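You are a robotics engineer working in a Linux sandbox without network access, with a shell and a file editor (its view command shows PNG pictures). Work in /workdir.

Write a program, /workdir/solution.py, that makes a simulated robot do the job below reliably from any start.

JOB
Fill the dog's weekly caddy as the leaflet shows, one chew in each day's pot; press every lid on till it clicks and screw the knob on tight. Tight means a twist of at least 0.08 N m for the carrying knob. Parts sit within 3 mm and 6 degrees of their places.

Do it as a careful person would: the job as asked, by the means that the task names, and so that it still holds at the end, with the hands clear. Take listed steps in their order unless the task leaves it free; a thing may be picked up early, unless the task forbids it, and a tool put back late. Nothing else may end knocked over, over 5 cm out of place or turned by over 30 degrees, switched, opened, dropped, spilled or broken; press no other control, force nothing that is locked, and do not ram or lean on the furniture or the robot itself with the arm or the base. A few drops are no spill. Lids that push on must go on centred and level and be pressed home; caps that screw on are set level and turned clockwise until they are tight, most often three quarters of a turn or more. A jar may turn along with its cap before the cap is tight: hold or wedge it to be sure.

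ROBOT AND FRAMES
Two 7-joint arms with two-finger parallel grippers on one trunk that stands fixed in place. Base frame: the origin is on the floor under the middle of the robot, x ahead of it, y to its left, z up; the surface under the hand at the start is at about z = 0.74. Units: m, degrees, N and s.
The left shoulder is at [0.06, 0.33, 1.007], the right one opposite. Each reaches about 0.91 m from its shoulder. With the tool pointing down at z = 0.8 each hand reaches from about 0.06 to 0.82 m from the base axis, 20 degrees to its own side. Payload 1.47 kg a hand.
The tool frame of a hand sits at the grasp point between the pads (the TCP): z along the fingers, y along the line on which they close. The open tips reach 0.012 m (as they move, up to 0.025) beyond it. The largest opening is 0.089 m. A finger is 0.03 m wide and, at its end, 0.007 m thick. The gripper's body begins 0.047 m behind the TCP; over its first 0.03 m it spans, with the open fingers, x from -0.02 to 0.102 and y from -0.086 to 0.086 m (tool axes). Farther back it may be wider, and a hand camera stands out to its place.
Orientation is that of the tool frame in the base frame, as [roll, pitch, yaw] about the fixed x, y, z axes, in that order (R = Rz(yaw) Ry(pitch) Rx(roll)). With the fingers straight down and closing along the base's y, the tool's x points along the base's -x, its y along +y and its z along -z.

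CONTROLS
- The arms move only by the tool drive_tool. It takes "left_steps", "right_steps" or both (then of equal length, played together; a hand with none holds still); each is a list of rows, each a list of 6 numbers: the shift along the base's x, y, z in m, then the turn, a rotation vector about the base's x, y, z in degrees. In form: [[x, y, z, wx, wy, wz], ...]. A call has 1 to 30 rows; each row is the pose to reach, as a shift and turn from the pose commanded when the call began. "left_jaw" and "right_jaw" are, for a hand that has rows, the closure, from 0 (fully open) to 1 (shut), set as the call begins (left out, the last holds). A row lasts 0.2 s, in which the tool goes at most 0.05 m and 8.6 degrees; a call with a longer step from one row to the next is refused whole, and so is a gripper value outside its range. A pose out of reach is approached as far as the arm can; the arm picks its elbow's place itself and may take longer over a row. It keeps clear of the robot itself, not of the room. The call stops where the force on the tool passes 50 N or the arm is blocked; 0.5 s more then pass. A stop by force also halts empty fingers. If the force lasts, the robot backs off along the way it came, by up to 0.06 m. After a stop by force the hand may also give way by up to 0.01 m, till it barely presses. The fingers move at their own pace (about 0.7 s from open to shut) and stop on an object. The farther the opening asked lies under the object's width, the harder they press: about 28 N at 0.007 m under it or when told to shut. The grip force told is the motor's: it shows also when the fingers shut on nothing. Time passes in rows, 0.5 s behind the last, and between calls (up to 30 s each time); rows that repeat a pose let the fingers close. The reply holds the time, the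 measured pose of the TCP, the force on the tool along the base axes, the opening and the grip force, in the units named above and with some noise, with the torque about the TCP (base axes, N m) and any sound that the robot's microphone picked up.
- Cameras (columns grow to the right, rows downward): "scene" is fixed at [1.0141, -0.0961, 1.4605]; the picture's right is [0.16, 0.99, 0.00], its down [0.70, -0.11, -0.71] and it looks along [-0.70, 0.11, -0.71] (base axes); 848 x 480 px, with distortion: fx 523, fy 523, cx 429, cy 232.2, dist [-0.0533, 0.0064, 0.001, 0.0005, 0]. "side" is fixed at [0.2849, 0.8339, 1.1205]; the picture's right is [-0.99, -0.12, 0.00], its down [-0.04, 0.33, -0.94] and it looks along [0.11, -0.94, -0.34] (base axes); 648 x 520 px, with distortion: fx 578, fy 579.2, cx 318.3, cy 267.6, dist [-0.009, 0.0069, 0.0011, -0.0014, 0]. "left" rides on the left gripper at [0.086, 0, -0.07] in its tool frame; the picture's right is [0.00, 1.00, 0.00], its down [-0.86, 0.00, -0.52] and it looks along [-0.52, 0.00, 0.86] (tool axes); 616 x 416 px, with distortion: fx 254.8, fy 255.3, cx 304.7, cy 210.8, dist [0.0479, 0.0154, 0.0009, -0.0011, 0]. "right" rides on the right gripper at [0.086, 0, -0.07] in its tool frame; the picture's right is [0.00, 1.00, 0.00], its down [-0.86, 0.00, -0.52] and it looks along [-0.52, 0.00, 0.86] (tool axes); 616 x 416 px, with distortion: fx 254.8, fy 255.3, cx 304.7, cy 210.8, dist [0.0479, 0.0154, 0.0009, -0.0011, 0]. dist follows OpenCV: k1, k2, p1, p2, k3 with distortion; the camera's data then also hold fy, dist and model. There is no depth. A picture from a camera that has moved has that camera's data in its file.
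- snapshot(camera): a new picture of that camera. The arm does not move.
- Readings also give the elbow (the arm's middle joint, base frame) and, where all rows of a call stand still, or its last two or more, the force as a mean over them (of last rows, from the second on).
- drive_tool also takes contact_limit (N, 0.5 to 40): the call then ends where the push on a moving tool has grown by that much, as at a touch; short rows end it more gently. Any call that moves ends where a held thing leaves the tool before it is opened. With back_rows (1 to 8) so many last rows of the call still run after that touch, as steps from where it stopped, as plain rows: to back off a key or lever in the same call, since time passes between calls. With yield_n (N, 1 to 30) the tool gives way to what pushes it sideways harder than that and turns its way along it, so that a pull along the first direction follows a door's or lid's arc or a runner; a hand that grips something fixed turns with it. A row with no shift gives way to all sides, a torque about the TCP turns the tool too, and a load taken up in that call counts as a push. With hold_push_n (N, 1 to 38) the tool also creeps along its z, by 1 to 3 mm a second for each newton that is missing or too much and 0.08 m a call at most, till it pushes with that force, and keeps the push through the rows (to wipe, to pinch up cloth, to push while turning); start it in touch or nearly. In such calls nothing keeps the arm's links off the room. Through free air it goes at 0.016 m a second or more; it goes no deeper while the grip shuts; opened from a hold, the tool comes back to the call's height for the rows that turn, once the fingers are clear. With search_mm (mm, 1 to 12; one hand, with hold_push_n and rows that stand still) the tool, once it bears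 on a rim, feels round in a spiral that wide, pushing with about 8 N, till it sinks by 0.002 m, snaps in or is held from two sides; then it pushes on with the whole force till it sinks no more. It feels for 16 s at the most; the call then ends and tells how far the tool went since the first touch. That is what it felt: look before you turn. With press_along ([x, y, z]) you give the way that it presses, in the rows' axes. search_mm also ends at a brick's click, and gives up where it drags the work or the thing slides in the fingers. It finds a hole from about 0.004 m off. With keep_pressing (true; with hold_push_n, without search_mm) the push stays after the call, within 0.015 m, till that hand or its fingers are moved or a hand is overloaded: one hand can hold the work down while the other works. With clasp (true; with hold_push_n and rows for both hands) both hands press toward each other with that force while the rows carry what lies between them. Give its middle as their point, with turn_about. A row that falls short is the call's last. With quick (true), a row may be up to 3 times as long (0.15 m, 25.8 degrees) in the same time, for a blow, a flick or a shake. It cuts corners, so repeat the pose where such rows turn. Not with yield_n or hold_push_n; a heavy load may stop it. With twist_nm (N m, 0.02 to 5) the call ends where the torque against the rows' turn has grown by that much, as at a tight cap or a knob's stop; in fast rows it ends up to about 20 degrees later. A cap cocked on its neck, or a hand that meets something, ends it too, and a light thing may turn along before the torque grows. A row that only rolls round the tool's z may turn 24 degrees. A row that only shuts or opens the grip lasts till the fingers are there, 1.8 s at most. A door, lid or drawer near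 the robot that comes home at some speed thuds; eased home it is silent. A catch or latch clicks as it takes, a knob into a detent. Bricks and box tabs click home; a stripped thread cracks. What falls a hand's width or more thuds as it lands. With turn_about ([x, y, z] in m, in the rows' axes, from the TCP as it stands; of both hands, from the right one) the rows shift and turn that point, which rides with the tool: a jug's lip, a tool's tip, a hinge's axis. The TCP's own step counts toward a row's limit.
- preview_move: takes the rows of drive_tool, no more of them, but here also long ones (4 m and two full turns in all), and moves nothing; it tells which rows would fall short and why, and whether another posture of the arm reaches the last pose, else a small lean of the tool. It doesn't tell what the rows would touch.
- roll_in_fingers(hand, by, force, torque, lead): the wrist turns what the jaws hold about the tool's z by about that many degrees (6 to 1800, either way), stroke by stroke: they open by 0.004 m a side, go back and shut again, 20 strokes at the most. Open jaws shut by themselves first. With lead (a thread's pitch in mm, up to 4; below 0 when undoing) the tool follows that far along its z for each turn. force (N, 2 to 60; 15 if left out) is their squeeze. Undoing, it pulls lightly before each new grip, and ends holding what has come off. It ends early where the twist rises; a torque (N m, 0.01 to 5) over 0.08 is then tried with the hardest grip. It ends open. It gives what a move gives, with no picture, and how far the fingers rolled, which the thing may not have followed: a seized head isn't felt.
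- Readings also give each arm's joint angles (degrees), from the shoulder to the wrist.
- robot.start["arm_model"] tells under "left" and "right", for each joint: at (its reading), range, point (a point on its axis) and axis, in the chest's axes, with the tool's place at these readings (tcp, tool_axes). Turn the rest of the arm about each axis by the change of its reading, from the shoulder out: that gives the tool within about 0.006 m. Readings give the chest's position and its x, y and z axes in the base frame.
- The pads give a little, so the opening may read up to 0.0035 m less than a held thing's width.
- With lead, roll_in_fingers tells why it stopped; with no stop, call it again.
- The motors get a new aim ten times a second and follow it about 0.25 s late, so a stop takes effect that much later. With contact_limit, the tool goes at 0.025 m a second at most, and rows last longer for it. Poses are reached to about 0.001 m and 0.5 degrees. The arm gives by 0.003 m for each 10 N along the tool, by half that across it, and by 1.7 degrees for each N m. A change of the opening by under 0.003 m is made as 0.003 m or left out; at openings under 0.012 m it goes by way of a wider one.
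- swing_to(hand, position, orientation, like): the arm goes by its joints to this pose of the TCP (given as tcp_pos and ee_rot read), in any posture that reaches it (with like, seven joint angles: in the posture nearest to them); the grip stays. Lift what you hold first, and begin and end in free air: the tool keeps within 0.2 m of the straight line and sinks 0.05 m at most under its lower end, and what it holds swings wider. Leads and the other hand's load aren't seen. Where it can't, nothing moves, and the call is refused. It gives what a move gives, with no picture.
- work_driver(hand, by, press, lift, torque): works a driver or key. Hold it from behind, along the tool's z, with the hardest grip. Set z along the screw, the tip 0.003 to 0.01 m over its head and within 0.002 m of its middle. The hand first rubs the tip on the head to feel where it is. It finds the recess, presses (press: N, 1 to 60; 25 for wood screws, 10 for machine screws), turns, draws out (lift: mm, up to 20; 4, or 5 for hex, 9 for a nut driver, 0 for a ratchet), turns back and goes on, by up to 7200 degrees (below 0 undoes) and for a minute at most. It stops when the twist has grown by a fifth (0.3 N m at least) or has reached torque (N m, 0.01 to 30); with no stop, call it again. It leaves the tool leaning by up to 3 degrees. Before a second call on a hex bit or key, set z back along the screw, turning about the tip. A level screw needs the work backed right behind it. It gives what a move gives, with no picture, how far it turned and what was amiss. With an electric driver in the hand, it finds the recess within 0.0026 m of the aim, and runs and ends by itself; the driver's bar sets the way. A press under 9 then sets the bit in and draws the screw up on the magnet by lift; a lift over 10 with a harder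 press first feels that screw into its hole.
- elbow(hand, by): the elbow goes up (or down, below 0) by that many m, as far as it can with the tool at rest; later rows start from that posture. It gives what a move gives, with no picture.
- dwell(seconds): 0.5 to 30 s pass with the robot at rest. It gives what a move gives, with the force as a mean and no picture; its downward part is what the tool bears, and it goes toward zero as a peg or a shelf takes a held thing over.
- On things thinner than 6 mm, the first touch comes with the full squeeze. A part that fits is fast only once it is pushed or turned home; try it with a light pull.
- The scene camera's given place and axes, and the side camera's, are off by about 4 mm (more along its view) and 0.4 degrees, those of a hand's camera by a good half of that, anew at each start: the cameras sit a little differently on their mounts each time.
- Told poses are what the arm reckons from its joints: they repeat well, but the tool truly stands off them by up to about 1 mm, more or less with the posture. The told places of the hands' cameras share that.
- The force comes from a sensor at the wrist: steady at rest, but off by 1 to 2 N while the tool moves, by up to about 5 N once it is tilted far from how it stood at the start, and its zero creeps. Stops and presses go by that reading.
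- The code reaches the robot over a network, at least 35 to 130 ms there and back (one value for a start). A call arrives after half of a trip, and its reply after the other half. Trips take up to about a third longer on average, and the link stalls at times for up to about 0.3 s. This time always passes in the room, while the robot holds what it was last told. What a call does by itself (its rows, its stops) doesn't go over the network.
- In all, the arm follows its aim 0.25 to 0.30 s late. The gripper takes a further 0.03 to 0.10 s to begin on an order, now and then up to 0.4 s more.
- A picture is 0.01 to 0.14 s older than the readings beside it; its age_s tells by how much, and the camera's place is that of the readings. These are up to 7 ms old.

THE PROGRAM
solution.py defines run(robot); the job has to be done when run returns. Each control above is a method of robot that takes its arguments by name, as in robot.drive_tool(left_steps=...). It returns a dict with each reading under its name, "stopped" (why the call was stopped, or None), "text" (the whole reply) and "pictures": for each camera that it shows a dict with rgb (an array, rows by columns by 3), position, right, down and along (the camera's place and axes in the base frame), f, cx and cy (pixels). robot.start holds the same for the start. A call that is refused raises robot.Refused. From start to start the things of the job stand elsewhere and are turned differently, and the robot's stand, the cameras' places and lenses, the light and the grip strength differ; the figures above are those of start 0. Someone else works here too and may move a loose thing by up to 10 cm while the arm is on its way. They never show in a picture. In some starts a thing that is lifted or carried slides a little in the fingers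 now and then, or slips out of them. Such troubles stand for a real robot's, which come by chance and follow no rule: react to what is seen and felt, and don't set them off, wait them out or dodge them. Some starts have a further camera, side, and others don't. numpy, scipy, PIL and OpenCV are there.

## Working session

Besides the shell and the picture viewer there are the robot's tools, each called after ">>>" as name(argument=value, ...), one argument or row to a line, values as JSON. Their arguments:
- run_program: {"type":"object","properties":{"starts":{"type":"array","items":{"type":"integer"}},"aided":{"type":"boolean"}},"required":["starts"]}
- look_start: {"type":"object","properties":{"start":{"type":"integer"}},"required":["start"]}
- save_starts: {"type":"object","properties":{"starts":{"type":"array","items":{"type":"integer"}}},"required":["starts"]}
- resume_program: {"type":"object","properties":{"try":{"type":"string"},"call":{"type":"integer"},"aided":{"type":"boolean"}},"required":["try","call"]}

Start 0 reads:
time: 0.0
left_tcp_pos: [0.4767, 0.2131, 1.0033]
left_ee_rot: [-180.0, 0.0, -180.0]
left_force: [0.0, 0.0, 0.0]
left_torque: [0.0, 0.0, 0.0]
left_grip_width: 0.0888
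left_grasp_force: 0.1
left_joint angles: [34.2, -8.6, -17.4, 119.9, -2.8, 68.4, -162.0]
left_elbow: [0.0729, 0.34, 1.3041]
right_tcp_pos: [0.439, -0.147, 1.0351]
right_ee_rot: [179.9, 0.0, -179.9]
right_force: [0.0, 0.0, 0.0]
right_torque: [0.0, 0.0, 0.0]
right_grip_width: 0.0888
right_grasp_force: 0.0
right_joint angles: [83.3, -18.9, -50.2, 117.4, -14.9, 75.4, -141.5]
right_elbow: [0.0929, -0.3981, 1.295]
chest position: [0.0001, 0.0001, 1.0069]
chest axes: [[1.0, 0.0004, 0.0], [-0.0004, 1.0, 0.0], [0.0, 0.0, 1.0]]
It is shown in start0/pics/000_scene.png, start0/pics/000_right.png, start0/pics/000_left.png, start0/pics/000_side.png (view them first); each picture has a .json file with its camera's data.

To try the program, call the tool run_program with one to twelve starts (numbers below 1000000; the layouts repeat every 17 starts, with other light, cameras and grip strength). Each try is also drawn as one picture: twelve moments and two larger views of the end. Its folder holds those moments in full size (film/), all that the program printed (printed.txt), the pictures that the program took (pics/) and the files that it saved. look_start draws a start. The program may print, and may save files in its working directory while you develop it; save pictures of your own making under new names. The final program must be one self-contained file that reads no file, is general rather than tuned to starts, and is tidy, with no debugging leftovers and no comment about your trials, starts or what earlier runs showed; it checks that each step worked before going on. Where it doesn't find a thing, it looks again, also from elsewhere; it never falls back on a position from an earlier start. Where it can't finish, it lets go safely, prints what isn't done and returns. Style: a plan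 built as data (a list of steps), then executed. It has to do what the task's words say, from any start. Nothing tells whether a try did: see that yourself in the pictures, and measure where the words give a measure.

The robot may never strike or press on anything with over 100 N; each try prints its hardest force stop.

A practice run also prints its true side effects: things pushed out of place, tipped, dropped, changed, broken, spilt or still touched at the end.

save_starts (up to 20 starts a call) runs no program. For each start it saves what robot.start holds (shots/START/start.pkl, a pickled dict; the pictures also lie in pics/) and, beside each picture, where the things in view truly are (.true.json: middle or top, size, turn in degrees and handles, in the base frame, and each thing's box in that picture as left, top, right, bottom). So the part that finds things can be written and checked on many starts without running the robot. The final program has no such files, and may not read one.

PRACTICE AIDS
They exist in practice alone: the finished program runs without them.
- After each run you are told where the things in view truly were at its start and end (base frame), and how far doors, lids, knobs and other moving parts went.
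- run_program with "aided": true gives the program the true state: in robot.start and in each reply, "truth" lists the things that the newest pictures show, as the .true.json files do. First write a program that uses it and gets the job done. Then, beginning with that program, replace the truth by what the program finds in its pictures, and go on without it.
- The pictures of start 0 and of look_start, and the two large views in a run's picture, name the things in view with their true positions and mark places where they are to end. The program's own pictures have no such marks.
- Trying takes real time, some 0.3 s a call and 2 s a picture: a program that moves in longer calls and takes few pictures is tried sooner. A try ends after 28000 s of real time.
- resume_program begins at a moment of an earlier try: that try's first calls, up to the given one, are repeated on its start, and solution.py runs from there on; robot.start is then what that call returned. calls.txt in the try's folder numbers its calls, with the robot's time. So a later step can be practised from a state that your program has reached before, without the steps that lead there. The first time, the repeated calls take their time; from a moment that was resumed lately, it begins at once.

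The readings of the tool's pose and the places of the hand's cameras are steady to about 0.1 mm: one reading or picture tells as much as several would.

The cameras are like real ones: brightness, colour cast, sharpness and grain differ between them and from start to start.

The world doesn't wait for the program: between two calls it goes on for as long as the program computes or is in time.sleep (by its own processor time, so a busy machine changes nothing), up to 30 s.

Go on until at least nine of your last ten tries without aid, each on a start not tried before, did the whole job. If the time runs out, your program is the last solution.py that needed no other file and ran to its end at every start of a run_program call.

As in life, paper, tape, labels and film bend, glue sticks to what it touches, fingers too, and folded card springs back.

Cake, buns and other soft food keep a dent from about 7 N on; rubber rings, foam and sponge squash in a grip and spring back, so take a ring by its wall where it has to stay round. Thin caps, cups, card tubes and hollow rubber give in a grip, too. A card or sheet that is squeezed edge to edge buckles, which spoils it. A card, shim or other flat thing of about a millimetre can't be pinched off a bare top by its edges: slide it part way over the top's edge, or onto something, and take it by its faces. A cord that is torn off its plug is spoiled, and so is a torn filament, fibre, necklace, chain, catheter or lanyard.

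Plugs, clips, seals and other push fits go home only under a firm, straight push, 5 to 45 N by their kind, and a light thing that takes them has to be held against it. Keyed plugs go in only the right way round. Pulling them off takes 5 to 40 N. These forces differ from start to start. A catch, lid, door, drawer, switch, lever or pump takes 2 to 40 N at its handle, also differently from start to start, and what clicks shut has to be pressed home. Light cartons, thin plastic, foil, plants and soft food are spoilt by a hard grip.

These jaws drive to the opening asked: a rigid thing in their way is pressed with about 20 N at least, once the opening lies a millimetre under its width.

```bash
cd /workdir; ls -laR . | head -50; cat start0/pics/*.json; nproc; free -g; python3 -V; pip list 2>/dev/null
```

```text
.:
total 16
drwxr-xr-x  4 agent agent 4096 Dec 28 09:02 .
drwxr-xr-x 22 root  root  4096 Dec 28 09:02 ..
drwxr-xr-x  2 agent agent 4096 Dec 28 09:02 pics
drwxr-xr-x  3 agent agent 4096 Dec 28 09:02 start0

./pics:
total 8
drwxr-xr-x 2 agent agent 4096 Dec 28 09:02 .
drwxr-xr-x 4 agent agent 4096 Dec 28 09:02 ..

./start0:
total 12
drwxr-xr-x 3 agent agent 4096 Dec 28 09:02 .
drwxr-xr-x 4 agent agent 4096 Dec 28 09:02 ..
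drwxr-xr-x 2 agent agent 4096 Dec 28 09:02 pics

./start0/pics:
total 1764
drwxr-xr-x 2 agent agent   4096 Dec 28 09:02 .
drwxr-xr-x 3 agent agent   4096 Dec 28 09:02 ..
-rw-r--r-- 1 agent agent    274 Jan  1  1970 000_left.json
-rw-r--r-- 1 agent agent 311368 Jan  1  1970 000_left.png
-rw-r--r-- 1 agent agent    269 Jan  1  1970 000_right.json
-rw-r--r-- 1 agent agent 351359 Jan  1  1970 000_right.png
-rw-r--r-- 1 agent agent    275 Jan  1  1970 000_scene.json
-rw-r--r-- 1 agent agent 630095 Jan  1  1970 000_scene.png
-rw-r--r-- 1 agent agent    274 Jan  1  1970 000_side.json
-rw-r--r-- 1 agent agent 480145 Jan  1  1970 000_side.png
{"position": [0.3907, 0.2121, 1.0734], "right": [-0.0004, 1.0, -0.0001], "down": [0.8572, 0.0004, 0.5149], "along": [0.5149, 0.0002, -0.8572], "f": 254.8, "cx": 304.7, "cy": 210.8, "fy": 255.3, "dist": [0.0479, 0.0154, 0.0009, -0.0011, 0], "model": "radial", "age_s": 0.048}{"position": [0.3534, -0.148, 1.1052], "right": [-0.001, 1.0, 0.0018], "down": [0.8566, -0.0, 0.5161], "along": [0.5161, 0.002, -0.8566], "f": 254.8, "cx": 304.7, "cy": 210.8, "fy": 255.3, "dist": [0.0479, 0.0154, 0.0009, -0.0011, 0], "model": "radial", "age_s": 0.047}{"position": [1.0141, -0.0961, 1.4605], "right": [0.1583, 0.9874, 0.0], "down": [0.6962, -0.1116, -0.7091], "along": [-0.7002, 0.1123, -0.7051], "f": 523.0, "cx": 429.0, "cy": 232.2, "fy": 523.0, "dist": [-0.0533, 0.0064, 0.001, 0.0005, 0], "model": "radial", "age_s": 0.079}{"position": [0.2849, 0.8339, 1.1205], "right": [-0.993, -0.1178, 0.0], "down": [-0.0395, 0.3332, -0.942], "along": [0.111, -0.9355, -0.3355], "f": 578.0, "cx": 318.3, "cy": 267.6, "fy": 579.2, "dist": [-0.009, 0.0069, 0.0011, -0.0014, 0], "model": "radial", "age_s": 0.079}2
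               total        used        free      shared  buff/cache   available
Mem:               3           0           3           0           0           3
Swap:              0           0           0
Python 3.13.15
```

View /workdir/start0/pics/000_scene.png

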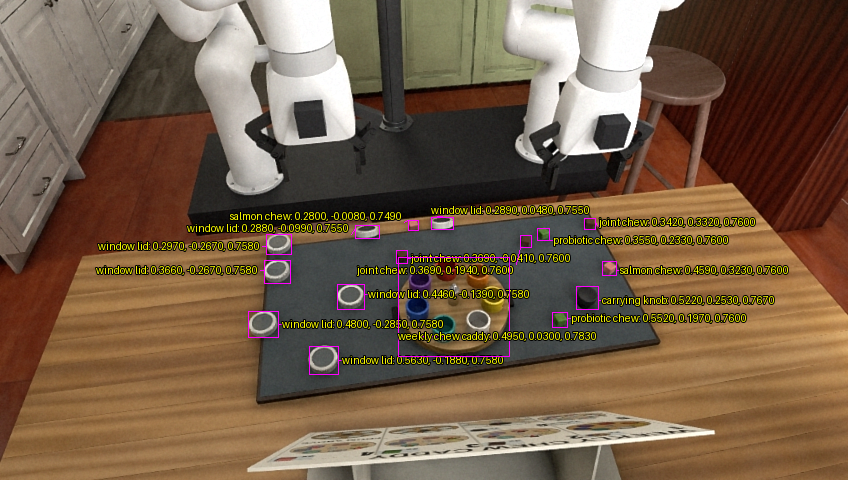

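View /workdir/start0/pics/000_right.png

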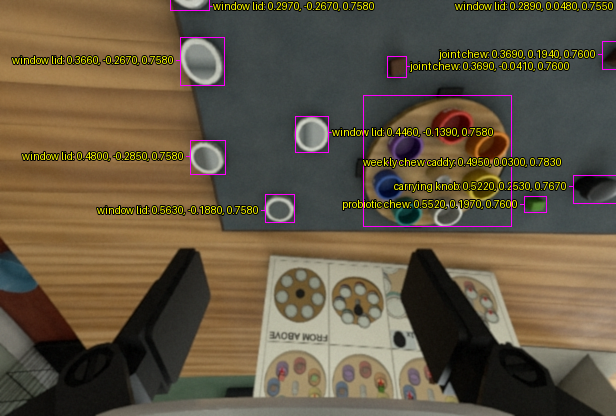

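View /workdir/start0/pics/000_left.png

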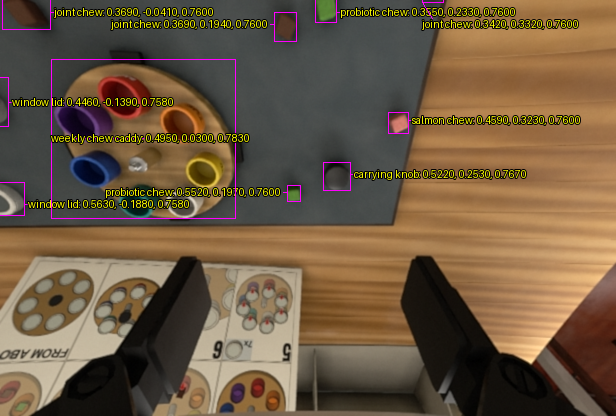

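View /workdir/start0/pics/000_side.png

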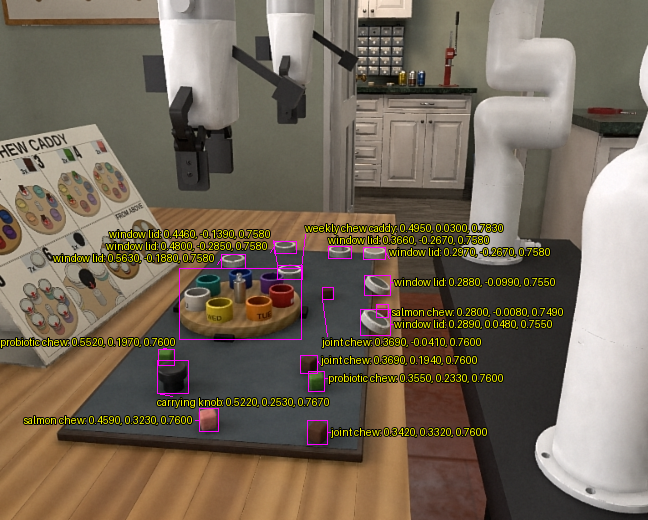

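>>> save_starts(
  starts=[0,1,2,3,4,5,6,7,8,9,10,11,12,13,14,15,16],
)

```text
shots/0: start.pkl, pics/000_scene.true.json, pics/000_right.true.json, pics/000_left.true.json, pics/000_side.true.json
shots/1: start.pkl, pics/000_scene.true.json, pics/000_right.true.json, pics/000_left.true.json, pics/000_side.true.json
shots/2: start.pkl, pics/000_scene.true.json, pics/000_right.true.json, pics/000_left.true.json, pics/000_side.true.json
shots/3: start.pkl, pics/000_scene.true.json, pics/000_right.true.json, pics/000_left.true.json, pics/000_side.true.json
shots/4: start.pkl, pics/000_scene.true.json, pics/000_right.true.json, pics/000_left.true.json, pics/000_side.true.json
shots/5: start.pkl, pics/000_scene.true.json, pics/000_right.true.json, pics/000_left.true.json, pics/000_side.true.json
shots/6: start.pkl, pics/000_scene.true.json, pics/000_right.true.json, pics/000_left.true.json, pics/000_side.true.json
shots/7: start.pkl, pics/000_scene.true.json, pics/000_right.true.json, pics/000_left.true.json, pics/000_side.true.json
shots/8: start.pkl, pics/000_scene.true.json, pics/000_right.true.json, pics/000_left.true.json, pics/000_side.true.json
shots/9: start.pkl, pics/000_scene.true.json, pics/000_right.true.json, pics/000_left.true.json, pics/000_side.true.json
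shots/10: start.pkl, pics/000_scene.true.json, pics/000_right.true.json, pics/000_left.true.json, pics/000_side.true.json
shots/11: start.pkl, pics/000_scene.true.json, pics/000_right.true.json, pics/000_left.true.json, pics/000_side.true.json
shots/12: start.pkl, pics/000_scene.true.json, pics/000_right.true.json, pics/000_left.true.json, pics/000_side.true.json
shots/13: start.pkl, pics/000_scene.true.json, pics/000_right.true.json, pics/000_left.true.json, pics/000_side.true.json
shots/14: start.pkl, pics/000_scene.true.json, pics/000_right.true.json, pics/000_left.true.json, pics/000_side.true.json
shots/15: start.pkl, pics/000_scene.true.json, pics/000_right.true.json, pics/000_left.true.json, pics/000_side.true.json
shots/16: start.pkl, pics/000_scene.true.json, pics/000_right.true.json, pics/000_left.true.json, pics/000_side.true.json
```

```bash
cd /workdir; ls -R shots | head -40; cat shots/0/pics/*scene.true.json; python3 -c "
import numpy, scipy, cv2, PIL; print(numpy.__version__, scipy.__version__, cv2.__version__, PIL.__version__)
import matplotlib"
```

```text
shots:
0
1
10
11
12
13
14
15
16
2
3
4
5
6
7
8
9

shots/0:
pics
start.pkl

shots/0/pics:
000_left.json
000_left.png
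000_left.true.json
000_right.json
000_right.png
000_right.true.json
000_scene.json
000_scene.png
000_scene.true.json
000_side.json
000_side.png
000_side.true.json

shots/1:
pics
start.pkl
{"time_s": 0.0, "things": [{"name": "joint chew", "centre": [0.369, -0.041, 0.76], "size": [0.017, 0.017, 0.017], "yaw": -76.0, "tilt": 0, "foot_top_z": [0.752, 0.769], "box": [396, 250, 407, 263]}, {"name": "probiotic chew", "centre": [0.355, 0.233, 0.76], "size": [0.017, 0.017, 0.017], "yaw": 16.0, "tilt": 0, "foot_top_z": [0.752, 0.769], "box": [537, 228, 549, 240]}, {"name": "salmon chew", "centre": [0.459, 0.323, 0.76], "size": [0.017, 0.017, 0.017], "yaw": 117.0, "tilt": 0, "foot_top_z": [0.752, 0.769], "box": [602, 261, 616, 275]}, {"name": "joint chew", "centre": [0.369, 0.194, 0.76], "size": [0.017, 0.017, 0.017], "yaw": -116.0, "tilt": 0, "foot_top_z": [0.752, 0.769], "box": [520, 235, 531, 247]}, {"name": "probiotic chew", "centre": [0.552, 0.197, 0.76], "size": [0.017, 0.017, 0.017], "yaw": 98.0, "tilt": 0, "foot_top_z": [0.752, 0.769], "box": [552, 312, 567, 327]}, {"name": "joint chew", "centre": [0.342, 0.332, 0.76], "size": [0.017, 0.017, 0.017], "yaw": 69.0, "tilt": 0, "foot_top_z": [0.752, 0.769], "box": [584, 218, 595, 229]}, {"name": "salmon chew", "centre": [0.28, -0.008, 0.749], "size": [0.017, 0.017, 0.017], "yaw": 96.0, "tilt": 0, "foot_top_z": [0.74, 0.757], "box": [408, 220, 418, 230]}, {"name": "window lid", "centre": [0.297, -0.267, 0.758], "size": [0.044, 0.044, 0.012], "yaw": -113.0, "tilt": 0, "foot_top_z": [0.752, 0.764], "box": [266, 234, 291, 254]}, {"name": "window lid", "centre": [0.48, -0.285, 0.758], "size": [0.044, 0.044, 0.012], "yaw": 24.0, "tilt": 0, "foot_top_z": [0.752, 0.764], "box": [248, 311, 278, 337]}, {"name": "window lid", "centre": [0.289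, 0.048, 0.755], "size": [0.044, 0.044, 0.012], "yaw": -92.0, "tilt": 28, "foot_top_z": [0.739, 0.772], "box": [431, 217, 453, 229]}, {"name": "window lid", "centre": [0.366, -0.267, 0.758], "size": [0.044, 0.044, 0.012], "yaw": -177.0, "tilt": 0, "foot_top_z": [0.752, 0.764], "box": [264, 260, 290, 283]}, {"name": "window lid", "centre": [0.563, -0.188, 0.758], "size": [0.044, 0.044, 0.012], "yaw": 177.0, "tilt": 0, "foot_top_z": [0.752, 0.764], "box": [309, 346, 338, 374]}, {"name": "window lid", "centre": [0.446, -0.139, 0.758], "size": [0.044, 0.044, 0.012], "yaw": 102.0, "tilt": 0, "foot_top_z": [0.752, 0.764], "box": [337, 284, 364, 309]}, {"name": "window lid", "centre": [0.288, -0.099, 0.755], "size": [0.044, 0.044, 0.012], "yaw": -133.0, "tilt": 27, "foot_top_z": [0.736, 0.775], "box": [355, 225, 379, 238]}, {"name": "carrying knob", "centre": [0.522, 0.253, 0.767], "size": [0.034, 0.034, 0.03], "yaw": 82.0, "tilt": 0, "foot_top_z": [0.752, 0.782], "box": [576, 286, 598, 309]}, {"name": "weekly chew caddy", "centre": [0.495, 0.03, 0.783], "size": [0.184, 0.184, 0.063], "yaw": -90.0, "tilt": 0, "foot_top_z": [0.752, 0.815], "box": [398, 257, 509, 356]}]}2.3.5 1.16.1 4.12.0 12.3.0Traceback (most recent call last):
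  File "<string>", line 3, in <module>
    import matplotlib
ModuleNotFoundError: No module named 'matplotlib'
```

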